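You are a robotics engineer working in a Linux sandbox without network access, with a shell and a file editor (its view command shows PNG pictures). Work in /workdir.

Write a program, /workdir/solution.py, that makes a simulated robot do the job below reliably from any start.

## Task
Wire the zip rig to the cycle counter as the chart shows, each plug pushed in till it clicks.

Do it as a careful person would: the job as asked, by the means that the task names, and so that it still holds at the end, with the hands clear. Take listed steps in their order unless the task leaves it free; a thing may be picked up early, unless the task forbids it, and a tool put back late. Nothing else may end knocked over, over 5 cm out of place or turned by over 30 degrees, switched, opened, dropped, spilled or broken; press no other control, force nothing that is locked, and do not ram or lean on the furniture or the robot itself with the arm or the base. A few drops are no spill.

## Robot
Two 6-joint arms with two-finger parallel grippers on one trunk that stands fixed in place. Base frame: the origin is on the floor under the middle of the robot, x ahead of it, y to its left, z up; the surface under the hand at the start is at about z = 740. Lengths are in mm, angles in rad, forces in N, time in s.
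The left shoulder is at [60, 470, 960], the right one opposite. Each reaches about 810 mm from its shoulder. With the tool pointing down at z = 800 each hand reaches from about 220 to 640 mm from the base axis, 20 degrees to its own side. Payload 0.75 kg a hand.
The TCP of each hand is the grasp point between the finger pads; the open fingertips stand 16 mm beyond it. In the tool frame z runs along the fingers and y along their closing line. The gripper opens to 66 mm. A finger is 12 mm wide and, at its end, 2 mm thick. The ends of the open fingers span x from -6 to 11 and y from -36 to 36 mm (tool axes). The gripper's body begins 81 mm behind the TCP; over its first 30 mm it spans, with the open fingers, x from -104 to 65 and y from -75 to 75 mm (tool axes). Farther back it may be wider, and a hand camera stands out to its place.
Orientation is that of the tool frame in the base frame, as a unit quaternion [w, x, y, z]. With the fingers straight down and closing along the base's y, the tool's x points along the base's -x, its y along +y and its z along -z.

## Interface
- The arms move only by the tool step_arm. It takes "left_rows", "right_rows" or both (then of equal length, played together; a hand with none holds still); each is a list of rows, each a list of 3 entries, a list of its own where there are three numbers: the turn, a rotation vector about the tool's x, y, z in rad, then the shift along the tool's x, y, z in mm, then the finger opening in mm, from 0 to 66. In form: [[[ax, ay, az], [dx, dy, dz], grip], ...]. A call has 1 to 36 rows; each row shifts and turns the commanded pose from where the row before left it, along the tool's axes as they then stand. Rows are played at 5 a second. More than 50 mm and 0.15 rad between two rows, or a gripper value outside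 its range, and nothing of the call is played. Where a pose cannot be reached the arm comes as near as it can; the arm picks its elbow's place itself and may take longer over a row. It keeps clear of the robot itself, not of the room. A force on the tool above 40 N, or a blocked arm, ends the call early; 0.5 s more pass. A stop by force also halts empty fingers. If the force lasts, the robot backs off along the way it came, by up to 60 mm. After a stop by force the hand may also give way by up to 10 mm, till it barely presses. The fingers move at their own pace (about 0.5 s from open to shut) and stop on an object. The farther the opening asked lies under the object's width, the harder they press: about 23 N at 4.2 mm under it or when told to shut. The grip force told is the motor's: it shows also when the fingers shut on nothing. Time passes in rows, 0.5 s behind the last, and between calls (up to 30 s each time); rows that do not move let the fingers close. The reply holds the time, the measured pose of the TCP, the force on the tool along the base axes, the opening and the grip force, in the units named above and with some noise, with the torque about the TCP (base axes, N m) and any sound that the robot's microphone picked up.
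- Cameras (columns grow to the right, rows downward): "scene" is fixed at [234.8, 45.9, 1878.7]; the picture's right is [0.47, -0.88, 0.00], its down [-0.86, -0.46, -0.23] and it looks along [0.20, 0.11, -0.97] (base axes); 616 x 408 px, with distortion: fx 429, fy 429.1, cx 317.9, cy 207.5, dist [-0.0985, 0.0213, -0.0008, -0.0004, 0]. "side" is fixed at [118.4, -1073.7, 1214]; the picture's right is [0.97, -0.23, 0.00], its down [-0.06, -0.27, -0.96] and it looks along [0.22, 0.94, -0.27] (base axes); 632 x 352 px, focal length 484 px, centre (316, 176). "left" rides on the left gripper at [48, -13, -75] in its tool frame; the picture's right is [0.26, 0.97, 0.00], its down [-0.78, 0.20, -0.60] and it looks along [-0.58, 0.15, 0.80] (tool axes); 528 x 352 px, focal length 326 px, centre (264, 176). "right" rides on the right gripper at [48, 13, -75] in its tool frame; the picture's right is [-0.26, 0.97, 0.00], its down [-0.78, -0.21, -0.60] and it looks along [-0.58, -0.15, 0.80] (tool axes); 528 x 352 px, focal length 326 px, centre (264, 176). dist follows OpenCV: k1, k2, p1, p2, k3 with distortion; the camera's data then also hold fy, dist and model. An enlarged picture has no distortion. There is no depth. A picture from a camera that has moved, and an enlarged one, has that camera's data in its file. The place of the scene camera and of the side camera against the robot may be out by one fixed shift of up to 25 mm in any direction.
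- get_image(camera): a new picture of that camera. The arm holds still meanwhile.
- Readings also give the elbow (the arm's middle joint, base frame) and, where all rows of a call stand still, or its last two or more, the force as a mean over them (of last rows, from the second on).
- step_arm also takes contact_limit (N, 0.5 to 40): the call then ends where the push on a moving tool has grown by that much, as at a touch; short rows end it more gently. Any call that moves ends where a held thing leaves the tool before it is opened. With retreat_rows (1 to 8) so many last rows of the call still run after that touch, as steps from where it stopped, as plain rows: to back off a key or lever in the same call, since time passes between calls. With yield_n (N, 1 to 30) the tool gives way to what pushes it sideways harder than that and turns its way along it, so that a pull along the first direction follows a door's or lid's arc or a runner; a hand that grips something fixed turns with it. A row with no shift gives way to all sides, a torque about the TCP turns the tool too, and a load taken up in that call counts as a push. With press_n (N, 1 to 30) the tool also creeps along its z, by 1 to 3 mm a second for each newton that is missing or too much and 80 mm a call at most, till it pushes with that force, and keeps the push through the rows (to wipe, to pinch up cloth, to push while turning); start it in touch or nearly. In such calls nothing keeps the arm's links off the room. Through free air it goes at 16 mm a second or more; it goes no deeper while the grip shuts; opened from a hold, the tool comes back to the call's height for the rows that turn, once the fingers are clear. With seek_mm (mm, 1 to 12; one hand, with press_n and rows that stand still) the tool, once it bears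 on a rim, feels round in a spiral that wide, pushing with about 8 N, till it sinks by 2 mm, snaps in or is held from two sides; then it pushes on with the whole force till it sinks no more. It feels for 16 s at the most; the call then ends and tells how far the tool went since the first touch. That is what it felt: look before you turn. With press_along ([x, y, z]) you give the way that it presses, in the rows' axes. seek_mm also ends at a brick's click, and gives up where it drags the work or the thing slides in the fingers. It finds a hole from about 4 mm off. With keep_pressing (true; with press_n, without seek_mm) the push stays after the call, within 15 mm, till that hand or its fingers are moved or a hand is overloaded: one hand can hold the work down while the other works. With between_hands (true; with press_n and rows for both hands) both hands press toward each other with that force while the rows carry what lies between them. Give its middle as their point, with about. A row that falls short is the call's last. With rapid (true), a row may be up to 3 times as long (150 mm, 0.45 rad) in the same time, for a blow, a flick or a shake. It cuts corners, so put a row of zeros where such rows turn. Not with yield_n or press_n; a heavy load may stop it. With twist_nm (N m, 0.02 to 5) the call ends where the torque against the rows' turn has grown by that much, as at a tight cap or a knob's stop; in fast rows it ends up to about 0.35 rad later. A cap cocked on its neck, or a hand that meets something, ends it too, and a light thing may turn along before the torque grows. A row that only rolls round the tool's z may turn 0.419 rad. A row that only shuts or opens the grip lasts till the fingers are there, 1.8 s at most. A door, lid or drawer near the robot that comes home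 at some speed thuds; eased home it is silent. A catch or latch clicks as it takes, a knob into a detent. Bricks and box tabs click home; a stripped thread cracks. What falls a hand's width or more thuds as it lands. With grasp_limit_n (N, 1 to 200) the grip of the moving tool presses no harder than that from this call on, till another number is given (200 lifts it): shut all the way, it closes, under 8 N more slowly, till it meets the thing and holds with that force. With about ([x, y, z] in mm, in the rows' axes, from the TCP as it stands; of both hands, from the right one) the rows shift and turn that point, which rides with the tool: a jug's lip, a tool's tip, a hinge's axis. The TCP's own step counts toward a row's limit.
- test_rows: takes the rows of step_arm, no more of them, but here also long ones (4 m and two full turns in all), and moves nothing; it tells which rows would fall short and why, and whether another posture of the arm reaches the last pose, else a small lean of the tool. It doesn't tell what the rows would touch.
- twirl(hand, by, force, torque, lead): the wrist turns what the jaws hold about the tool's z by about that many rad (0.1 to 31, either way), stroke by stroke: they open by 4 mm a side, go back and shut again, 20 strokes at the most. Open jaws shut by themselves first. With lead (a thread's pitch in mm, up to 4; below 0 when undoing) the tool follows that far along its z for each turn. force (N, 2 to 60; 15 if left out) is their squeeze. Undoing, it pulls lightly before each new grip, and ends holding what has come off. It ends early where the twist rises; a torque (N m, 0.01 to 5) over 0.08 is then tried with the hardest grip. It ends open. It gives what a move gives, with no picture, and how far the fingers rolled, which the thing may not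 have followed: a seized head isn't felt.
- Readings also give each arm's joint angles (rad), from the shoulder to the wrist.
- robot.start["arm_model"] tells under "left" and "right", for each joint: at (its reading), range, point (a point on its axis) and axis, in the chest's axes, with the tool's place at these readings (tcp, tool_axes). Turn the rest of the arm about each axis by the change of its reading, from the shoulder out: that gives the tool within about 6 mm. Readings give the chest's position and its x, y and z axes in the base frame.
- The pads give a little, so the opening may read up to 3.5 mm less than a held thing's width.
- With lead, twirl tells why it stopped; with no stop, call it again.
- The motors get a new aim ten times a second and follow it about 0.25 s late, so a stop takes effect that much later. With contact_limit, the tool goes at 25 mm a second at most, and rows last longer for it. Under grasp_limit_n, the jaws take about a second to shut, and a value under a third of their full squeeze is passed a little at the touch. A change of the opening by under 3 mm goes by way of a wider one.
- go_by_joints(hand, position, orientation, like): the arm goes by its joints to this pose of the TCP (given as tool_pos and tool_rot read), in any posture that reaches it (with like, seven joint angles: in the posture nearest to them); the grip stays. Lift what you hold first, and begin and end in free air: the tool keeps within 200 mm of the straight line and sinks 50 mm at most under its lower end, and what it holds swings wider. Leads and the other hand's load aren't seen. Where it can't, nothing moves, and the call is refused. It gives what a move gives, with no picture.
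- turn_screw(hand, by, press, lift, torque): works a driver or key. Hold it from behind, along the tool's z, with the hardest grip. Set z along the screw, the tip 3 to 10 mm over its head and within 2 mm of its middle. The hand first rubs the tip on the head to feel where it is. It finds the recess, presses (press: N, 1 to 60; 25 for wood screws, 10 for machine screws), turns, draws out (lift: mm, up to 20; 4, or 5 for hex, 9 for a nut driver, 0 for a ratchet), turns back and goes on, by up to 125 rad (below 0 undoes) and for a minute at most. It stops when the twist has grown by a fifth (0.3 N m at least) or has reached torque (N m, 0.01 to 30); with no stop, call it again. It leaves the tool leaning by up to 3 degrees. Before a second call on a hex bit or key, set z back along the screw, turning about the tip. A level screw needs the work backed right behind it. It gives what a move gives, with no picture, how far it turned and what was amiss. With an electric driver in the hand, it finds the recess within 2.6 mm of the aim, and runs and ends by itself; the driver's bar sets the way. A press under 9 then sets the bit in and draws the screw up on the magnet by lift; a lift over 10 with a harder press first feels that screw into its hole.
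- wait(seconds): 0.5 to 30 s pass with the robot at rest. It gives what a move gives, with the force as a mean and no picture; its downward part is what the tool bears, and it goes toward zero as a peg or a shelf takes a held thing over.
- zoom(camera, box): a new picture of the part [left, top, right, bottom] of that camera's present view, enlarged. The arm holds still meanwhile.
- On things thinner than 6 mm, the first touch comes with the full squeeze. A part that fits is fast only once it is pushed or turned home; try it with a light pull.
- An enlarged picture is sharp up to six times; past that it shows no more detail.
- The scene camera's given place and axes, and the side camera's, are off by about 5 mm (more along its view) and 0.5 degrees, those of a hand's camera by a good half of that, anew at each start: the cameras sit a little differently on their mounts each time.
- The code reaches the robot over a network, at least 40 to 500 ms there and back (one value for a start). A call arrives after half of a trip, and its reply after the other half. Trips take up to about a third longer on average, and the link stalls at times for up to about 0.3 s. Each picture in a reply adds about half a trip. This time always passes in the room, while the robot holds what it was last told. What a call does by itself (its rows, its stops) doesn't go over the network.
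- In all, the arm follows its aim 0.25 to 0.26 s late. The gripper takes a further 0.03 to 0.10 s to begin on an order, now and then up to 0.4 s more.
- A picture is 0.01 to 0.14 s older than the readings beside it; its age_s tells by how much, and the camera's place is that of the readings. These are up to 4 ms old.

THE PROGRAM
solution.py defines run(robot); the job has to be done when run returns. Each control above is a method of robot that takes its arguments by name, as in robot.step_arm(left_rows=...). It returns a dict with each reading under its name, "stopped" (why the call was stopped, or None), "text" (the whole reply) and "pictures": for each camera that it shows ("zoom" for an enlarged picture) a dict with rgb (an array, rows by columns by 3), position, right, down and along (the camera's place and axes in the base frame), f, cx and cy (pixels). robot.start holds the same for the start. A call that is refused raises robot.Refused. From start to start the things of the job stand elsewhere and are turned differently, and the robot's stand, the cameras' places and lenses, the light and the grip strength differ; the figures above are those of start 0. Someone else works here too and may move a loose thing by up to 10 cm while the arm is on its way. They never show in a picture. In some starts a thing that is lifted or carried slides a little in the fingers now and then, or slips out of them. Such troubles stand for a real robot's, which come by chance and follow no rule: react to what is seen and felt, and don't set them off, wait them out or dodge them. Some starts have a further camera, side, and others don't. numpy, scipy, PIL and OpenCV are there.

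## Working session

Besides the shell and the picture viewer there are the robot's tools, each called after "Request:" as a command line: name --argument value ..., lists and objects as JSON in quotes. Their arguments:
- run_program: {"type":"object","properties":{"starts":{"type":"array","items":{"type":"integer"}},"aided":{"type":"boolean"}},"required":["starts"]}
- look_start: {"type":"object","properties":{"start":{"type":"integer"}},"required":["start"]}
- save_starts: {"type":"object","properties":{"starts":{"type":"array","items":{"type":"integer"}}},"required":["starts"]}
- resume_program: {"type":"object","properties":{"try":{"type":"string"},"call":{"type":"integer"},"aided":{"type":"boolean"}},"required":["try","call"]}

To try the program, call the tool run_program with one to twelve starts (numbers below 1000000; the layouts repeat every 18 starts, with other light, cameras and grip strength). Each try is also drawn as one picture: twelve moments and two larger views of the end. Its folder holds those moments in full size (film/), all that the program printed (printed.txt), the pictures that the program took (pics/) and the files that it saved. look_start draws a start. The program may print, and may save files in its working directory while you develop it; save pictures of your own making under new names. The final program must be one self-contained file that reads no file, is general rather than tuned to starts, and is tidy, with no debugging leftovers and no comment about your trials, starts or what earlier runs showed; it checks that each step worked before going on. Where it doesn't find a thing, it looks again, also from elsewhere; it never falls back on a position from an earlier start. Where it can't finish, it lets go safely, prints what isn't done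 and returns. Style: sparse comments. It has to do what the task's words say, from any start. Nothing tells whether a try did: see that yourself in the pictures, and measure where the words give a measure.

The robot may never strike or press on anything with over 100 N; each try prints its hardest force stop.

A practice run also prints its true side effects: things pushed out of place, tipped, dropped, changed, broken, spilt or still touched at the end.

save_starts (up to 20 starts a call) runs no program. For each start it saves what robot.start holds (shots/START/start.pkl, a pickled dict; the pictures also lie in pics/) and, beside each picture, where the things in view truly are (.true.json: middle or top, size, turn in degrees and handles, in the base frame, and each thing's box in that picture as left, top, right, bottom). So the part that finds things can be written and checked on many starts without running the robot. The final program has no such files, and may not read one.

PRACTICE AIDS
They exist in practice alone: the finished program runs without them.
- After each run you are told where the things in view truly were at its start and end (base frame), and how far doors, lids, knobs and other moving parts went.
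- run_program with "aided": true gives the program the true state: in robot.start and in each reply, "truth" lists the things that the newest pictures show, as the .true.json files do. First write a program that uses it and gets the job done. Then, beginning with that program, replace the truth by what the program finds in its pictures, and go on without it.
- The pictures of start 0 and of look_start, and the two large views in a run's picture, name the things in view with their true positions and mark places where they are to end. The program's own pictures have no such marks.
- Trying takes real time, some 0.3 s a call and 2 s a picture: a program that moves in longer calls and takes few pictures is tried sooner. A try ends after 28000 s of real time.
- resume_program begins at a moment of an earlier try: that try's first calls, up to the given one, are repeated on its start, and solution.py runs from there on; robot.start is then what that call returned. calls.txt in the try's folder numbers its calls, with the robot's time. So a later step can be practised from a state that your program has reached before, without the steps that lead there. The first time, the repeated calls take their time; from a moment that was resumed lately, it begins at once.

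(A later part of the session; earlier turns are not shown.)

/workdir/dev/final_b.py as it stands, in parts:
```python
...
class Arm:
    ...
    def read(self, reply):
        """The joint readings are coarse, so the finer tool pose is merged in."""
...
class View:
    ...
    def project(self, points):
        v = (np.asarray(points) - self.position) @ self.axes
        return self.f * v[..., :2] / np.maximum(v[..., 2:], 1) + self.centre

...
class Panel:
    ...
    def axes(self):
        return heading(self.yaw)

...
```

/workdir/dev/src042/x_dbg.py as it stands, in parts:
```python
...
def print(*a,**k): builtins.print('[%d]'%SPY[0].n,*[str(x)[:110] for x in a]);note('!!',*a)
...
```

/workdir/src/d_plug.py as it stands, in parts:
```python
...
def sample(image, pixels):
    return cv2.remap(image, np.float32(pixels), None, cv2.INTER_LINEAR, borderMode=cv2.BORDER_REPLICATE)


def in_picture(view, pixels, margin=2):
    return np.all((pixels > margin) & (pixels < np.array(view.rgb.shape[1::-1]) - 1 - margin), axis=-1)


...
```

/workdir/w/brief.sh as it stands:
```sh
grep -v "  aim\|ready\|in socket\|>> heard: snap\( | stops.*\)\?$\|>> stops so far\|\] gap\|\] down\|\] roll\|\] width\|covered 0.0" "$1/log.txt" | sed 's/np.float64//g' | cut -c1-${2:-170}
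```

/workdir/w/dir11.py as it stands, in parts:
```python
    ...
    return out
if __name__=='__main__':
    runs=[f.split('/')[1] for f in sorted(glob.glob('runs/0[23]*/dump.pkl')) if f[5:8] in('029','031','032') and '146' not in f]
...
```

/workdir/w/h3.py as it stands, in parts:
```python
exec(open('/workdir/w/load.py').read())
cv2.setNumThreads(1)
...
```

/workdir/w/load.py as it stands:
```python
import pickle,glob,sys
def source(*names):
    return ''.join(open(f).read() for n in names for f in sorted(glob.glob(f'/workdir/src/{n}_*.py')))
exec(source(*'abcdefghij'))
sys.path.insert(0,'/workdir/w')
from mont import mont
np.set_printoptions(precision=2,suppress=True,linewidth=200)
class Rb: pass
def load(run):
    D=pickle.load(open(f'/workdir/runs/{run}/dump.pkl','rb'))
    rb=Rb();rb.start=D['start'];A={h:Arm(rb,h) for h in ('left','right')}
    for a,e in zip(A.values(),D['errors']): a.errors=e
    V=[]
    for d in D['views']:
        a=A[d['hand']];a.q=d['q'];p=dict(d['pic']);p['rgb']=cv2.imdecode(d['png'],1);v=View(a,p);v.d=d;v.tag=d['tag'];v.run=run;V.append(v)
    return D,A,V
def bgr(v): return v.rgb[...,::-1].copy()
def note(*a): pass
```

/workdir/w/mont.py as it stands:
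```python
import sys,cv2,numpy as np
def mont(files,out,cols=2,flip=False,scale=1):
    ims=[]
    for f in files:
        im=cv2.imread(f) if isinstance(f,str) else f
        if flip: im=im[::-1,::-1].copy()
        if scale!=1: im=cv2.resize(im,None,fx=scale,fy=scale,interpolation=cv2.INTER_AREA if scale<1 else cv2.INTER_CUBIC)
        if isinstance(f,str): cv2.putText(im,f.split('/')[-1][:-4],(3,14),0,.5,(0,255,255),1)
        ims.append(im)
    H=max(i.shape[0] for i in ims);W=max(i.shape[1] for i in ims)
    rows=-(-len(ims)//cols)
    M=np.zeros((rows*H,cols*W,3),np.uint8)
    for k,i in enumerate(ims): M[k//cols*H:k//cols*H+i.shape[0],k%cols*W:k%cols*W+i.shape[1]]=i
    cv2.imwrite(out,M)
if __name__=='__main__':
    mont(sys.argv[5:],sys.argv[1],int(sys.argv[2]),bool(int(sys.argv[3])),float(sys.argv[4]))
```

Request:
run_program --starts '[256,258,259,260,261,262,263,264,265,266,267,268]' --aided true

```text
start 256: the program ran to its end; ended at 754 s after 511 calls; force stops 0; side effects: none; picture: runs/047_start256/film.png
truly, at the start (base frame, mm): red lead middle [333.0, 97.0, 743.0]; red plug middle [335.0, 430.0, 747.0], turned 0.0 degrees; red plug middle [331.0, -236.0, 747.0], turned 180.0 degrees; yellow lead middle [258.0, -94.0, 743.0]; yellow plug middle [226.0, 237.0, 747.0], turned 6.0 degrees; yellow plug middle [291.0, -425.0, 747.0], turned -174.0 degrees; green lead middle [356.0, -94.0, 743.0]; green plug middle [366.0, 238.0, 747.0], turned -2.0 degrees; green plug middle [346.0, -427.0, 747.0], turned 178.0 degrees; white lead middle [276.0, 12.0, 743.0]; white plug middle [257.0, 344.0, 747.0], turned 3.0 degrees; white plug middle [295.0, -320.0, 747.0], turned -177.0 degrees; orange lead middle [457.0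, -58.0, 743.0]; orange plug middle [416.0, 272.0, 747.0], turned 7.0 degrees; orange plug middle [499.0, -388.0, 747.0], turned -173.0 degrees
truly, at the end (base frame, mm): red lead middle [371.0, 66.0, 756.0]; red plug middle [517.0, 275.0, 780.0], turned -89.0 degrees; red plug middle [517.0, -125.0, 780.0], turned -90.0 degrees; yellow lead middle [349.0, 100.0, 757.0]; yellow plug middle [517.0, 230.0, 780.0], turned -90.0 degrees; yellow plug middle [517.0, -35.0, 780.0], turned -91.0 degrees; green lead middle [379.0, -17.0, 754.0]; green plug middle [517.0, 185.0, 780.0], turned -90.0 degrees; green plug middle [517.0, -215.0, 780.0], turned -90.0 degrees; white lead middle [345.0, 27.0, 757.0]; white plug middle [516.0, 140.0, 780.0], turned -90.0 degrees; white plug middle [517.0, -80.0, 780.0], turned -91.0 degrees; orange lead middle [362.0, 9.0, 757.0]; orange plug middle [517.0, 95.0, 780.0], turned -90.0 degrees; orange plug middle [517.0, -170.0, 780.0], turned -90.0 degrees
[511] All ten plugs are home.
[511] seated [True, True, True, True, True, True, True, True, True, True] cpu 31.247070172

start 258: the program ran to its end; ended at 702 s after 496 calls; force stops 0; side effects: none; picture: runs/047_start258/film.png
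truly, at the start (base frame, mm): red lead middle [387.0, 198.0, 744.0]; red plug middle [374.0, 530.0, 747.0], turned 2.0 degrees; red plug middle [397.0, -133.0, 747.0], turned -174.0 degrees; yellow lead middle [330.0, 87.0, 743.0]; yellow plug middle [318.0, 420.0, 747.0], turned 2.0 degrees; yellow plug middle [344.0, -245.0, 747.0], turned -177.0 degrees; green lead middle [523.0, 126.0, 743.0]; green plug middle [518.0, 459.0, 747.0], turned 1.0 degrees; green plug middle [528.0, -207.0, 747.0], turned -179.0 degrees; white lead middle [346.0, 205.0, 743.0]; white plug middle [343.0, 538.0, 747.0], turned 0.0 degrees; white plug middle [366.0, -127.0, 747.0], turned -172.0 degrees; orange lead middle [398.0, 89.0, 743.0]; orange plug middle [364.0, 416.0, 747.0], turned -4.0 degrees; orange plug middle [420.0, -238.0, 747.0], turned 173.0 degrees
truly, at the end (base frame, mm): red lead middle [422.0, 213.0, 756.0]; red plug middle [567.0, 425.0, 780.0], turned -90.0 degrees; red plug middle [567.0, 25.0, 780.0], turned -90.0 degrees; yellow lead middle [399.0, 250.0, 757.0]; yellow plug middle [567.0, 380.0, 780.0], turned -90.0 degrees; yellow plug middle [567.0, 115.0, 780.0], turned -90.0 degrees; green lead middle [424.0, 142.0, 754.0]; green plug middle [567.0, 335.0, 780.0], turned -90.0 degrees; green plug middle [567.0, -65.0, 780.0], turned -90.0 degrees; white lead middle [396.0, 184.0, 757.0]; white plug middle [567.0, 290.0, 780.0], turned -90.0 degrees; white plug middle [567.0, 70.0, 780.0], turned -90.0 degrees; orange lead middle [403.0, 123.0, 755.0]; orange plug middle [567.0, 245.0, 780.0], turned -90.0 degrees; orange plug middle [566.0, -20.0, 780.0], turned -90.0 degrees
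[496] All ten plugs are home.
[496] seated [True, True, True, True, True, True, True, True, True, True] cpu 29.253043029

start 259: the program ran to its end; ended at 665 s after 514 calls; force stops 0; side effects: none; picture: runs/047_start259/film.png
truly, at the start (base frame, mm): red lead middle [448.0, 186.0, 743.0]; red plug middle [423.0, 518.0, 747.0], turned 5.0 degrees; red plug middle [475.0, -146.0, 747.0], turned -176.0 degrees; yellow lead middle [228.0, 87.0, 743.0]; yellow plug middle [203.0, 419.0, 747.0], turned 4.0 degrees; yellow plug middle [254.0, -245.0, 747.0], turned -176.0 degrees; green lead middle [423.0, -34.0, 743.0]; green plug middle [367.0, 294.0, 747.0], turned 10.0 degrees; green plug middle [479.0, -363.0, 747.0], turned -170.0 degrees; white lead middle [338.0, 101.0, 743.0]; white plug middle [321.0, 434.0, 747.0], turned 3.0 degrees; white plug middle [354.0, -232.0, 747.0], turned -177.0 degrees; orange lead middle [493.0, 10.0, 743.0]; orange plug middle [498.0, 339.0, 747.0], turned -12.0 degrees; orange plug middle [536.0, -320.0, 747.0], turned -171.0 degrees
truly, at the end (base frame, mm): red lead middle [369.0, 123.0, 755.0]; red plug middle [517.0, 325.0, 780.0], turned -90.0 degrees; red plug middle [517.0, -75.0, 780.0], turned -90.0 degrees; yellow lead middle [349.0, 137.0, 757.0]; yellow plug middle [517.0, 280.0, 780.0], turned -90.0 degrees; yellow plug middle [517.0, 15.0, 780.0], turned -90.0 degrees; green lead middle [374.0, 18.0, 756.0]; green plug middle [517.0, 235.0, 780.0], turned -90.0 degrees; green plug middle [517.0, -165.0, 780.0], turned -90.0 degrees; white lead middle [350.0, 91.0, 758.0]; white plug middle [517.0, 190.0, 780.0], turned -90.0 degrees; white plug middle [517.0, -30.0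, 780.0], turned -90.0 degrees; orange lead middle [371.0, 45.0, 757.0]; orange plug middle [517.0, 145.0, 780.0], turned -90.0 degrees; orange plug middle [517.0, -120.0, 780.0], turned -90.0 degrees
[514] All ten plugs are home.
[514] seated [True, True, True, True, True, True, True, True, True, True] cpu 29.650634682

start 260: the program ran to its end; ended at 742 s after 521 calls; force stops 0; side effects: none; picture: runs/047_start260/film.png
truly, at the start (base frame, mm): red lead middle [408.0, 0.0, 743.0]; red plug middle [345.0, 322.0, 747.0], turned 7.0 degrees; red plug middle [473.0, -321.0, 747.0], turned -179.0 degrees; yellow lead middle [264.0, -17.0, 743.0]; yellow plug middle [227.0, 314.0, 747.0], turned 7.0 degrees; yellow plug middle [303.0, -348.0, 747.0], turned -173.0 degrees; green lead middle [502.0, 34.0, 743.0]; green plug middle [488.0, 366.0, 747.0], turned 2.0 degrees; green plug middle [515.0, -299.0, 747.0], turned -178.0 degrees; white lead middle [290.0, 146.0, 743.0]; white plug middle [279.0, 479.0, 747.0], turned 2.0 degrees; white plug middle [301.0, -187.0, 747.0], turned -178.0 degrees; orange lead middle [403.0, 114.0, 744.0]; orange plug middle [379.0, 445.0, 747.0], turned 6.0 degrees; orange plug middle [442.0, -215.0, 747.0], turned -167.0 degrees
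truly, at the end (base frame, mm): red lead middle [375.0, 106.0, 755.0]; red plug middle [517.0, 325.0, 780.0], turned -90.0 degrees; red plug middle [517.0, -75.0, 780.0], turned -90.0 degrees; yellow lead middle [349.0, 148.0, 757.0]; yellow plug middle [517.0, 280.0, 780.0], turned -90.0 degrees; yellow plug middle [517.0, 15.0, 780.0], turned -90.0 degrees; green lead middle [374.0, 51.0, 756.0]; green plug middle [517.0, 235.0, 780.0], turned -90.0 degrees; green plug middle [517.0, -165.0, 780.0], turned -90.0 degrees; white lead middle [345.0, 84.0, 756.0]; white plug middle [517.0, 190.0, 780.0], turned -90.0 degrees; white plug middle [517.0, -30.0, 780.0], turned -90.0 degrees; orange lead middle [356.0, 32.0, 756.0]; orange plug middle [517.0, 145.0, 780.0], turned -90.0 degrees; orange plug middle [517.0, -120.0, 780.0], turned -90.0 degrees
[521] All ten plugs are home.
[521] seated [True, True, True, True, True, True, True, True, True, True] cpu 30.484183505

start 261: the program ran to its end; ended at 2224 s after 1420 calls; force stops 0; side effects: none; picture: runs/047_start261/film.png
truly, at the start (base frame, mm): red lead middle [402.0, 150.0, 743.0]; red plug middle [407.0, 483.0, 747.0], turned -1.0 degrees; red plug middle [398.0, -183.0, 747.0], turned 179.0 degrees; yellow lead middle [257.0, 112.0, 743.0]; yellow plug middle [257.0, 445.0, 747.0], turned 0.0 degrees; yellow plug middle [259.0, -221.0, 747.0], turned -180.0 degrees; green lead middle [546.0, 135.0, 743.0]; green plug middle [539.0, 467.0, 747.0], turned -1.0 degrees; green plug middle [520.0, -195.0, 747.0], turned 171.0 degrees; white lead middle [374.0, 49.0, 743.0]; white plug middle [367.0, 382.0, 747.0], turned 1.0 degrees; white plug middle [382.0, -284.0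, 747.0], turned -179.0 degrees; orange lead middle [542.0, 226.0, 744.0]; orange plug middle [570.0, 555.0, 747.0], turned -2.0 degrees; orange plug middle [512.0, -100.0, 747.0], turned -173.0 degrees
truly, at the end (base frame, mm): red lead middle [425.0, 204.0, 757.0]; red plug middle [567.0, 425.0, 780.0], turned -90.0 degrees; red plug middle [567.0, 25.0, 780.0], turned -90.0 degrees; yellow lead middle [289.0, 116.0, 690.0]; yellow plug middle [185.0, 117.0, 431.0], turned 97.0 degrees; yellow plug middle [567.0, 115.0, 780.0], turned -90.0 degrees; green lead middle [429.0, 152.0, 754.0]; green plug middle [567.0, 335.0, 780.0], turned -90.0 degrees; green plug middle [567.0, -65.0, 780.0], turned -90.0 degrees; white lead middle [384.0, 100.0, 749.0]; white plug middle [567.0, 290.0, 780.0], turned -90.0 degrees; white plug middle [208.0, -111.0, 746.0], turned 101.0 degrees; orange lead middle [410.0, 153.0, 757.0]; orange plug middle [567.0, 245.0, 780.0], turned -90.0 degrees; orange plug middle [567.0, -20.0, 780.0], turned -90.0 degrees
[374] white plug: the fingers didn't close on it alone
[898] white plug: it isn't where it was seen
[926] white plug: it isn't where it was seen
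[1420] Not done: no yellow plug in socket 2 from the left on the left box.
[1420] Not done: no white plug in socket 2 from the left on the right box.
[1420] seated [True, False, True, True, True, True, False, True, True, True] cpu 136.560819559

start 262: the program ran to its end; ended at 848 s after 512 calls; force stops 0; side effects: none; picture: runs/047_start262/film.png
truly, at the start (base frame, mm): red lead middle [347.0, 175.0, 743.0]; red plug middle [351.0, 508.0, 747.0], turned -1.0 degrees; red plug middle [341.0, -158.0, 747.0], turned 179.0 degrees; yellow lead middle [237.0, 220.0, 743.0]; yellow plug middle [255.0, 552.0, 747.0], turned -3.0 degrees; yellow plug middle [220.0, -113.0, 747.0], turned 177.0 degrees; green lead middle [332.0, 20.0, 749.0]; green plug middle [288.0, 332.0, 749.0], turned 32.0 degrees; green plug middle [276.0, -295.0, 747.0], turned 152.0 degrees; white lead middle [310.0, 166.0, 744.0]; white plug middle [312.0, 497.0, 747.0], turned 0.0 degrees; white plug middle [281.0, -161.0, 747.0], turned 161.0 degrees; orange lead middle [432.0, 132.0, 743.0]; orange plug middle [428.0, 465.0, 747.0], turned 1.0 degrees; orange plug middle [436.0, -201.0, 747.0], turned -179.0 degrees
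truly, at the end (base frame, mm): red lead middle [371.0, 173.0, 753.0]; red plug middle [517.0, 375.0, 780.0], turned -90.0 degrees; red plug middle [517.0, -25.0, 780.0], turned -90.0 degrees; yellow lead middle [350.0, 209.0, 756.0]; yellow plug middle [517.0, 330.0, 780.0], turned -90.0 degrees; yellow plug middle [517.0, 65.0, 780.0], turned -90.0 degrees; green lead middle [376.0, 104.0, 759.0]; green plug middle [517.0, 285.0, 780.0], turned -90.0 degrees; green plug middle [517.0, -115.0, 780.0], turned -90.0 degrees; white lead middle [352.0, 154.0, 756.0]; white plug middle [517.0, 240.0, 780.0], turned -90.0 degrees; white plug middle [517.0, 20.0, 780.0], turned -90.0 degrees; orange lead middle [366.0, 106.0, 757.0]; orange plug middle [517.0, 195.0, 780.0], turned -90.0 degrees; orange plug middle [517.0, -70.0, 780.0], turned -90.0 degrees
[512] All ten plugs are home.
[512] seated [True, True, True, True, True, True, True, True, True, True] cpu 29.922266398

start 263: the program ran to its end; ended at 772 s after 528 calls; force stops 0; side effects: none; picture: runs/047_start263/film.png
truly, at the start (base frame, mm): red lead middle [328.0, 0.0, 744.0]; red plug middle [396.0, 322.0, 747.0], turned -18.0 degrees; red plug middle [307.0, -329.0, 747.0], turned 176.0 degrees; yellow lead middle [226.0, 83.0, 743.0]; yellow plug middle [211.0, 416.0, 747.0], turned 3.0 degrees; yellow plug middle [242.0, -249.0, 747.0], turned -177.0 degrees; green lead middle [356.0, 89.0, 743.0]; green plug middle [344.0, 419.0, 747.0], turned 0.0 degrees; green plug middle [325.0, -240.0, 747.0], turned 176.0 degrees; white lead middle [284.0, 116.0, 743.0]; white plug middle [287.0, 449.0, 747.0], turned -1.0 degrees; white plug middle [281.0, -217.0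, 747.0], turned 179.0 degrees; orange lead middle [485.0, 71.0, 743.0]; orange plug middle [453.0, 403.0, 747.0], turned 6.0 degrees; orange plug middle [519.0, -260.0, 747.0], turned -174.0 degrees
truly, at the end (base frame, mm): red lead middle [373.0, 160.0, 756.0]; red plug middle [517.0, 375.0, 780.0], turned -90.0 degrees; red plug middle [517.0, -25.0, 780.0], turned -90.0 degrees; yellow lead middle [350.0, 184.0, 759.0]; yellow plug middle [517.0, 330.0, 780.0], turned -90.0 degrees; yellow plug middle [517.0, 65.0, 780.0], turned -90.0 degrees; green lead middle [379.0, 110.0, 755.0]; green plug middle [517.0, 285.0, 780.0], turned -90.0 degrees; green plug middle [517.0, -115.0, 780.0], turned -90.0 degrees; white lead middle [349.0, 148.0, 757.0]; white plug middle [517.0, 240.0, 780.0], turned -90.0 degrees; white plug middle [517.0, 20.0, 780.0], turned -90.0 degrees; orange lead middle [352.0, 64.0, 755.0]; orange plug middle [517.0, 195.0, 780.0], turned -90.0 degrees; orange plug middle [517.0, -70.0, 780.0], turned -90.0 degrees
[528] All ten plugs are home.
[528] seated [True, True, True, True, True, True, True, True, True, True] cpu 32.447886202

start 264: the program ran to its end; ended at 1033 s after 654 calls; force stops 0; side effects: none; picture: runs/047_start264/film.png
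truly, at the start (base frame, mm): red lead middle [395.0, -57.0, 744.0]; red plug middle [337.0, 262.0, 747.0], turned -3.0 degrees; red plug middle [461.0, -375.0, 747.0], turned -178.0 degrees; yellow lead middle [286.0, 171.0, 743.0]; yellow plug middle [318.0, 503.0, 747.0], turned -5.0 degrees; yellow plug middle [255.0, -160.0, 747.0], turned 175.0 degrees; green lead middle [441.0, 1.0, 746.0]; green plug middle [303.0, 296.0, 751.0], turned 36.0 degrees; green plug middle [510.0, -323.0, 747.0], turned -169.0 degrees; white lead middle [401.0, 137.0, 743.0]; white plug middle [397.0, 470.0, 747.0], turned 3.0 degrees; white plug middle [376.0, -194.0, 747.0], turned 171.0 degrees; orange lead middle [434.0, 53.0, 743.0]; orange plug middle [447.0, 385.0, 747.0], turned -3.0 degrees; orange plug middle [410.0, -279.0, 747.0], turned 169.0 degrees
truly, at the end (base frame, mm): red lead middle [373.0, 124.0, 753.0]; red plug middle [517.0, 325.0, 780.0], turned -90.0 degrees; red plug middle [517.0, -75.0, 780.0], turned -90.0 degrees; yellow lead middle [351.0, 153.0, 755.0]; yellow plug middle [517.0, 280.0, 780.0], turned -90.0 degrees; yellow plug middle [517.0, 15.0, 780.0], turned -90.0 degrees; green lead middle [370.0, 38.0, 757.0]; green plug middle [517.0, 235.0, 780.0], turned -90.0 degrees; green plug middle [517.0, -165.0, 780.0], turned -90.0 degrees; white lead middle [388.0, 46.0, 755.0]; white plug middle [517.0, 190.0, 780.0], turned -90.0 degrees; white plug middle [517.0, -30.0, 780.0], turned -90.0 degrees; orange lead middle [365.0, 24.0, 755.0]; orange plug middle [517.0, 145.0, 780.0], turned -90.0 degrees; orange plug middle [517.0, -120.0, 780.0], turned -90.0 degrees
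[545] yellow plug: the left hand fell short of its aim
[550] yellow plug: it sits badly in the fingers
[562] Laying it down: the left hand has no clear way
[573] Parking: the left hand fell short of its aim
[595] yellow plug: it sits badly in the fingers
[654] All ten plugs are home.
[654] seated [True, True, True, True, True, True, True, True, True, True] cpu 38.813114594

start 265: the program ran to its end; ended at 776 s after 505 calls; force stops 0; side effects: none; picture: runs/047_start265/film.png
truly, at the start (base frame, mm): red lead middle [314.0, -93.0, 743.0]; red plug middle [331.0, 239.0, 747.0], turned -3.0 degrees; red plug middle [297.0, -426.0, 747.0], turned 177.0 degrees; yellow lead middle [210.0, -99.0, 743.0]; yellow plug middle [206.0, 234.0, 747.0], turned 2.0 degrees; green lead middle [361.0, 44.0, 743.0]; green plug middle [362.0, 377.0, 747.0], turned 0.0 degrees; green plug middle [359.0, -289.0, 747.0], turned 180.0 degrees; white lead middle [226.0, -3.0, 743.0]; white plug middle [210.0, 329.0, 747.0], turned 10.0 degrees; white plug middle [236.0, -336.0, 747.0], turned -178.0 degrees; orange lead middle [457.0, 87.0, 743.0]; orange plug middle [469.0, 420.0, 747.0], turned -2.0 degrees; orange plug middle [446.0, -246.0, 747.0], turned 178.0 degrees
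truly, at the end (base frame, mm): red lead middle [370.0, 64.0, 757.0]; red plug middle [517.0, 275.0, 780.0], turned -89.0 degrees; red plug middle [517.0, -125.0, 780.0], turned -90.0 degrees; yellow lead middle [354.0, 63.0, 759.0]; yellow plug middle [517.0, 230.0, 780.0], turned -90.0 degrees; yellow plug middle [517.0, -35.0, 780.0], turned -90.0 degrees; green lead middle [374.0, 0.0, 755.0]; green plug middle [516.0, 185.0, 780.0], turned -90.0 degrees; green plug middle [517.0, -215.0, 780.0], turned -90.0 degrees; white lead middle [348.0, 50.0, 756.0]; white plug middle [517.0, 140.0, 780.0], turned -90.0 degrees; white plug middle [517.0, -80.0, 780.0], turned -90.0 degrees; orange lead middle [360.0, -8.0, 755.0]; orange plug middle [517.0, 95.0, 780.0], turned -90.0 degrees; orange plug middle [517.0, -170.0, 780.0], turned -90.0 degrees
[505] All ten plugs are home.
[505] seated [True, True, True, True, True, True, True, True, True, True] cpu 29.033145633

start 266: the program ran to its end; ended at 763 s after 499 calls; force stops 0; side effects: none; picture: runs/047_start266/film.png
truly, at the start (base frame, mm): red lead middle [280.0, 23.0, 745.0]; red plug middle [299.0, 345.0, 747.0], turned -17.0 degrees; red plug middle [301.0, -303.0, 747.0], turned 175.0 degrees; yellow lead middle [247.0, 98.0, 743.0]; yellow plug middle [256.0, 431.0, 747.0], turned -2.0 degrees; yellow plug middle [239.0, -235.0, 747.0], turned 178.0 degrees; green lead middle [436.0, 232.0, 743.0]; green plug middle [420.0, 563.0, 747.0], turned 5.0 degrees; green plug middle [464.0, -99.0, 747.0], turned -176.0 degrees; white lead middle [314.0, 141.0, 743.0]; white plug middle [321.0, 472.0, 747.0], turned -1.0 degrees; white plug middle [258.0, -183.0,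 747.0], turned 164.0 degrees; orange lead middle [442.0, 58.0, 744.0]; orange plug middle [458.0, 390.0, 747.0], turned -2.0 degrees; orange plug middle [431.0, -275.0, 747.0], turned 178.0 degrees
truly, at the end (base frame, mm): red lead middle [370.0, 174.0, 757.0]; red plug middle [517.0, 375.0, 780.0], turned -90.0 degrees; red plug middle [517.0, -25.0, 780.0], turned -90.0 degrees; yellow lead middle [351.0, 184.0, 759.0]; yellow plug middle [517.0, 330.0, 780.0], turned -90.0 degrees; yellow plug middle [517.0, 65.0, 780.0], turned -90.0 degrees; green lead middle [371.0, 90.0, 754.0]; green plug middle [517.0, 285.0, 780.0], turned -90.0 degrees; green plug middle [517.0, -115.0, 780.0], turned -90.0 degrees; white lead middle [348.0, 142.0, 756.0]; white plug middle [517.0, 240.0, 780.0], turned -90.0 degrees; white plug middle [517.0, 20.0, 780.0], turned -90.0 degrees; orange lead middle [351.0, 67.0, 755.0]; orange plug middle [517.0, 195.0, 780.0], turned -90.0 degrees; orange plug middle [517.0, -70.0, 780.0], turned -90.0 degrees
[499] All ten plugs are home.
[499] seated [True, True, True, True, True, True, True, True, True, True] cpu 30.016002512

start 267: the program ran to its end; ended at 743 s after 550 calls; force stops 0; side effects: none; picture: runs/047_start267/film.png
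truly, at the start (base frame, mm): red lead middle [353.0, -43.0, 744.0]; red plug middle [334.0, 286.0, 747.0], turned -1.0 degrees; red plug middle [380.0, -371.0, 747.0], turned 174.0 degrees; yellow lead middle [244.0, -52.0, 743.0]; yellow plug middle [213.0, 279.0, 747.0], turned 6.0 degrees; yellow plug middle [277.0, -383.0, 747.0], turned -174.0 degrees; green lead middle [493.0, 191.0, 743.0]; green plug middle [494.0, 524.0, 747.0], turned 0.0 degrees; green plug middle [490.0, -142.0, 747.0], turned 180.0 degrees; white lead middle [284.0, 51.0, 744.0]; white plug middle [301.0, 378.0, 747.0], turned 6.0 degrees; white plug middle [208.0, -270.0, 747.0], turned 172.0 degrees; orange lead middle [388.0, 30.0, 743.0]; orange plug middle [442.0, 358.0, 747.0], turned -9.0 degrees; orange plug middle [341.0, -298.0, 747.0], turned 178.0 degrees
truly, at the end (base frame, mm): red lead middle [368.0, 119.0, 757.0]; red plug middle [517.0, 325.0, 780.0], turned -90.0 degrees; red plug middle [517.0, -75.0, 780.0], turned -90.0 degrees; yellow lead middle [354.0, 163.0, 757.0]; yellow plug middle [517.0, 280.0, 780.0], turned -90.0 degrees; yellow plug middle [517.0, 15.0, 780.0], turned -90.0 degrees; green lead middle [370.0, 38.0, 755.0]; green plug middle [517.0, 235.0, 780.0], turned -90.0 degrees; green plug middle [517.0, -165.0, 780.0], turned -90.0 degrees; white lead middle [347.0, 97.0, 757.0]; white plug middle [517.0, 190.0, 780.0], turned -90.0 degrees; white plug middle [517.0, -30.0, 780.0], turned -90.0 degrees; orange lead middle [354.0, 30.0, 755.0]; orange plug middle [517.0, 145.0, 780.0], turned -90.0 degrees; orange plug middle [517.0, -120.0, 780.0], turned -90.0 degrees
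[212] red plug: stopped in row 2 (right hand): the arm was blocked; the commanded pose is now the measured one
[550] All ten plugs are home.
[550] seated [True, True, True, True, True, True, True, True, True, True] cpu 35.018734436

start 268: the program ran to its end; ended at 787 s after 565 calls; force stops 0; side effects: none; picture: runs/047_start268/film.png
truly, at the start (base frame, mm): red lead middle [263.0, -21.0, 743.0]; red plug middle [310.0, 309.0, 747.0], turned -8.0 degrees; red plug middle [216.0, -351.0, 747.0], turned 172.0 degrees; yellow lead middle [239.0, 119.0, 743.0]; yellow plug middle [258.0, 451.0, 747.0], turned -3.0 degrees; yellow plug middle [200.0, -211.0, 747.0], turned 168.0 degrees; green lead middle [485.0, 47.0, 743.0]; green plug middle [475.0, 379.0, 747.0], turned 2.0 degrees; green plug middle [495.0, -286.0, 747.0], turned -178.0 degrees; white lead middle [322.0, 129.0, 743.0]; white plug middle [368.0, 459.0, 747.0], turned -8.0 degrees; white plug middle [276.0, -201.0, 747.0], turned 172.0 degrees; orange lead middle [425.0, 6.0, 743.0]; orange plug middle [432.0, 339.0, 747.0], turned -1.0 degrees; orange plug middle [418.0, -327.0, 747.0], turned 179.0 degrees
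truly, at the end (base frame, mm): red lead middle [369.0, 122.0, 761.0]; red plug middle [517.0, 325.0, 780.0], turned -89.0 degrees; red plug middle [517.0, -75.0, 780.0], turned -90.0 degrees; yellow lead middle [352.0, 155.0, 756.0]; yellow plug middle [517.0, 280.0, 780.0], turned -90.0 degrees; yellow plug middle [517.0, 15.0, 780.0], turned -90.0 degrees; green lead middle [370.0, 36.0, 755.0]; green plug middle [516.0, 235.0, 780.0], turned -90.0 degrees; green plug middle [517.0, -165.0, 780.0], turned -91.0 degrees; white lead middle [346.0, 64.0, 755.0]; white plug middle [516.0, 190.0, 780.0], turned -90.0 degrees; white plug middle [517.0, -30.0, 780.0], turned -90.0 degrees; orange lead middle [352.0, 25.0, 755.0]; orange plug middle [517.0, 145.0, 780.0], turned -90.0 degrees; orange plug middle [517.0, -120.0, 780.0], turned -90.0 degrees
[429] green plug: the fingers didn't get down beside it
[565] All ten plugs are home.
[565] seated [True, True, True, True, True, True, True, True, True, True] cpu 33.644769999
```

```bash
cd /workdir; sh w/brief.sh runs/047_start261 150 | grep -v swing | awk '/search/{n++; last=$0; if(n==1)print; next}{if(n>1)print last " (" n " views)"; n=0; print}' | grep -v "\] hold\|\] pre 1.0" | cut -c1-150 | sed -n '3,90p'
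```

```text
[62] chart right 0 20 True ['red', 'yellow', 'green', 'white', 'orange', 'yellow', 'white', 'red', 'orange', 'green']
[93] [('red', [402.0, -170.0, 747.0], -91, (1.0)), ('green', [526.0, -182.0, 747.0], -98, (1.0)), ('yellow', [262.0, -209.0, 747.0], -89, (1.0)), ('wh
[93] search 1 (285, 195, 0, 0.6)
[99] search 1 (285, 415, 0, 0.6) (3 views)
[102] == 4 orange [568.3 547.3 746.8] 87 [573.4 247.3 780. ]
[108] grip left 0 [0. 0.] False 8.0 clutter 0.0 False
[113] spot [459.  547.3 747. ] 75.0
[117] laid [ 1.7 -0.7  1.8] 12.8 [0.5 1.1 3.2]
[119] == 2 green [537.6 458.4 746.9] 89 [572.9 337.3 780. ]
[126] grip left 0 [ 22. -15.] True 3.99 clutter 0.0 False
[131] back 25
[157] == 4 orange [461.5 549.  746.7] 76 [573.4 247.3 780. ]
[164] grip left 0 [30.  0.] True 0.88 clutter 0.0 False
[197] == 3 orange [516.2 -90.1 746.7] -80 [576.2 -18.4 780. ]
[206] grip right 0 [0. 8.] False 9.6 clutter 0.0 False
[213] spot [ 447.  -131.4  747. ] -75.0
[217] laid [ 0.8 -1.3  4.3] 13.0 [-6.3 -6.5  4. ]
[219] == 3 orange [ 447.  -131.4  747. ] -75 [576.2 -18.4 780. ]
[226] grip right 0 [30.  0.] True 2.1 clutter 0.0 False
[262] == 2 red [ 402.3 -171.   746.8] -91 [575.9  26.6 780. ]
[269] grip right 0 [30.  0.] True 3.5 clutter 0.0 False
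[270] pre 0.93 [ 403.  -170.8  746.9] [ 0.9 -0.3  0.1] -0.68
[301] == 1 white [ 385.8 -273.1  747.1] -89 [575.6  71.6 780. ]
[308] grip right 0 [0. 0.] False 8.0 clutter 0.0 False
[313] spot [ 303.  -152.1  747. ] -75.0
[319] laid [1.1 1.2 3.5] 13.0 [-3.9 -5.1  2.8]
[321] == 1 white [ 303.  -152.1  747. ] -75 [575.6  71.6 780. ]
[328] grip right 0 [180.   0.] False 10.0 clutter 0.0 False
[333] spot [303.  -85.6 747. ] -75.0
[338] laid [-0.2  1.1  2.7] 12.8 [2.5 0.2 2.9]
[340] == 1 white [303.  -85.6 747. ] -75 [575.6  71.6 780. ]
[347] grip right 0 [180.   0.] False 10.0 clutter 0.0 False
[354] spot [297.  -64.7 747. ] -75.0
[358] laid [0.1 0.9 2.1] 13.0 [-3.4 -6.4  2.9]
[360] == 1 white [297.  -64.7 747. ] -75 [575.6  71.6 780. ]
[362]   >> heard: thud
[368] grip left -29 [15. 12.] False 13.4 clutter 0.0 False
[370] pre 0.9 [ 263.9 -101.9  750.2] [-1.  -3.4  3.1] -0.9
[374] !! white plug: the fingers didn't close on it alone
[414] == 3 white [364.7 372.7 746.8] 81 [573.1 292.3 780. ]
[420] grip left 0 [30.  0.] True 0.74 clutter 0.0 False
[451] == 4 green [ 528.2 -187.1  746.9] -107 [576.5 -63.4 780. ]
[460] grip right 0 [22. 15.] True 5.15 clutter 0.0 False
[492] == 0 yellow [ 260.7 -210.   746.6] -87 [575.3 116.6 780. ]
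[499] grip right 0 [ 0. -8.] False 9.6 clutter 0.0 False
[504] spot [ 297. -150.  747.] -75.0
[508] laid [0.1 1.  1.8] 13.0 [-3.4 -7.   4. ]
[510] == 0 yellow [ 297. -150.  747.] -75 [575.3 116.6 780. ]
[518] grip left 0 [30.  0.] True 2.61 clutter 0.0 False
[527]   >> heard: thud
[552] search 1 (285, 195, 0, 0.6)
[736] search 1 (540, 580, 0, 0.5) (60 views)
[739] == 0 red [407.6 515.7 746.7] 100 [572.5 427.3 780. ]
[745] grip left 0 [22.  0.] True 0.85 clutter 0.0 False
[776] == 1 white [ 274.9 -436.1  747. ] -174 [575.6  71.6 780. ]
[782] search 2 (285, 25, 0, 0.6)
[888] search 2 (285, 560, 10, 0.45) (35 views)
[891] == 1 white [216.7 666.7 747. ] 84 [575.6  71.6 780. ]
[897] grip left 0 [22. 15.] True 29.6 clutter 0.14 False
[898] pre 0.25 [220.7 666.8 746.8] [ 4.   0.1 -0.2] 9.32
[898] !! white plug: it isn't where it was seen
[903] search 2 (285, -50, -10, 0.45)
[916] search 2 (285, -490, -10, 0.45) (5 views)
[919] == 1 white [ 274.8 -435.7  747. ] -174 [575.6  71.6 780. ]
[925] grip right 0 [10. -8.] False 34.13 clutter 0.14 False
[926] pre 0.0 [ 274.4 -440.3  746.8] [-0.4 -4.6 -0.1] 1.73
[926] !! white plug: it isn't where it was seen
[962] search 2 (450, 195, 20, 0.45)
[1408] search 2 (540, -470, 0, 0.5) (140 views)
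[1420] !! seated [True, False, True, True, True, True, False, True, True, True] cpu 136.56
```

```bash
cd /workdir && cat > w/tr.py <<'E'
import pickle,sys,numpy as np
D=pickle.load(open(f'/workdir/runs/{sys.argv[1]}/dump.pkl','rb'));last={}
for d in D['views']:
    for col in sys.argv[2:]:
        T=[(tuple(int(v) for v in t[1]),int(t[2])) for t in d['truth'] if t[0]==col]
        for t in T:
            if all(np.linalg.norm(np.subtract(t[0],o[0]))>8 for o in last.get(col,[])): print(d['n'],d['tag'],col,t)
        last[col]=T if len(T)==2 else T+last.get(col,[])[:2]
E
python3 w/tr.py 047_start261 yellow white | head -50
```

```text
5 sight_sockets yellow ((257, 445, 747), 90)
5 sight_sockets yellow ((259, -221, 747), -90)
5 sight_sockets white ((367, 382, 747), 91)
5 sight_sockets white ((382, -284, 747), -89)
325 overlook white ((293, -184, 747), -142)
344 overlook white ((291, -130, 747), -161)
364 overlook white ((251, -102, 752), -166)
428 see_hold white ((515, 289, 780), 1)
457 overlook white ((567, 290, 780), 0)
514 overlook yellow ((256, 464, 747), 93)
514 overlook yellow ((304, -163, 747), -55)
514 overlook white ((245, -41, 750), 156)
528 see_hold yellow ((219, 69, 382), -162)
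528 see_hold yellow ((516, 112, 780), 0)
528 see_hold white ((209, -111, 747), -164)
556 overlook yellow ((185, 117, 431), -173)
556 overlook yellow ((567, 115, 780), 0)
```

```bash
cd /workdir && cat > w/top.py <<'E'
exec(open('/workdir/w/load.py').read())
def top(views,x0=120,x1=600,y0=-420,y1=620,k=0.75):
    G=np.dstack([*np.meshgrid(np.arange(x1,x0,-1/k),np.arange(y1,y0,-1/k),indexing='ij')]);G=np.dstack([G,np.full(G.shape[:2],743.)])
    out=np.zeros((*G.shape[:2],3),np.uint8)
    for v in views:
        px=v.project(G);ok=in_picture(v,px)&((G-v.position)@v.axes[:,2]>50);im=sample(bgr(v),px);ok&=(im.max(2)>45)|(out.max(2)==0);out[ok]=im[ok]
    return out
if __name__=='__main__':
    D,A,V=load(sys.argv[1]);ims=[]
    for a in sys.argv[2:]:
        lo,hi=(int(x) for x in (a+'-'+a).split('-')[:2])
        vs=[v for v in V if lo<=v.d['n']<=hi and v.tag in('overlook','grasp')]
        im=top(vs);cv2.putText(im,a,(3,16),0,.6,(0,255,255),2);ims.append(im)
    mont(ims,'w/m.png',2)
E
python3 w/top.py 047_start261 63-101 302-307 322-327 341-346 361-367 375-418 493-498 511-517 552-580 
```

```text
(no output)
```

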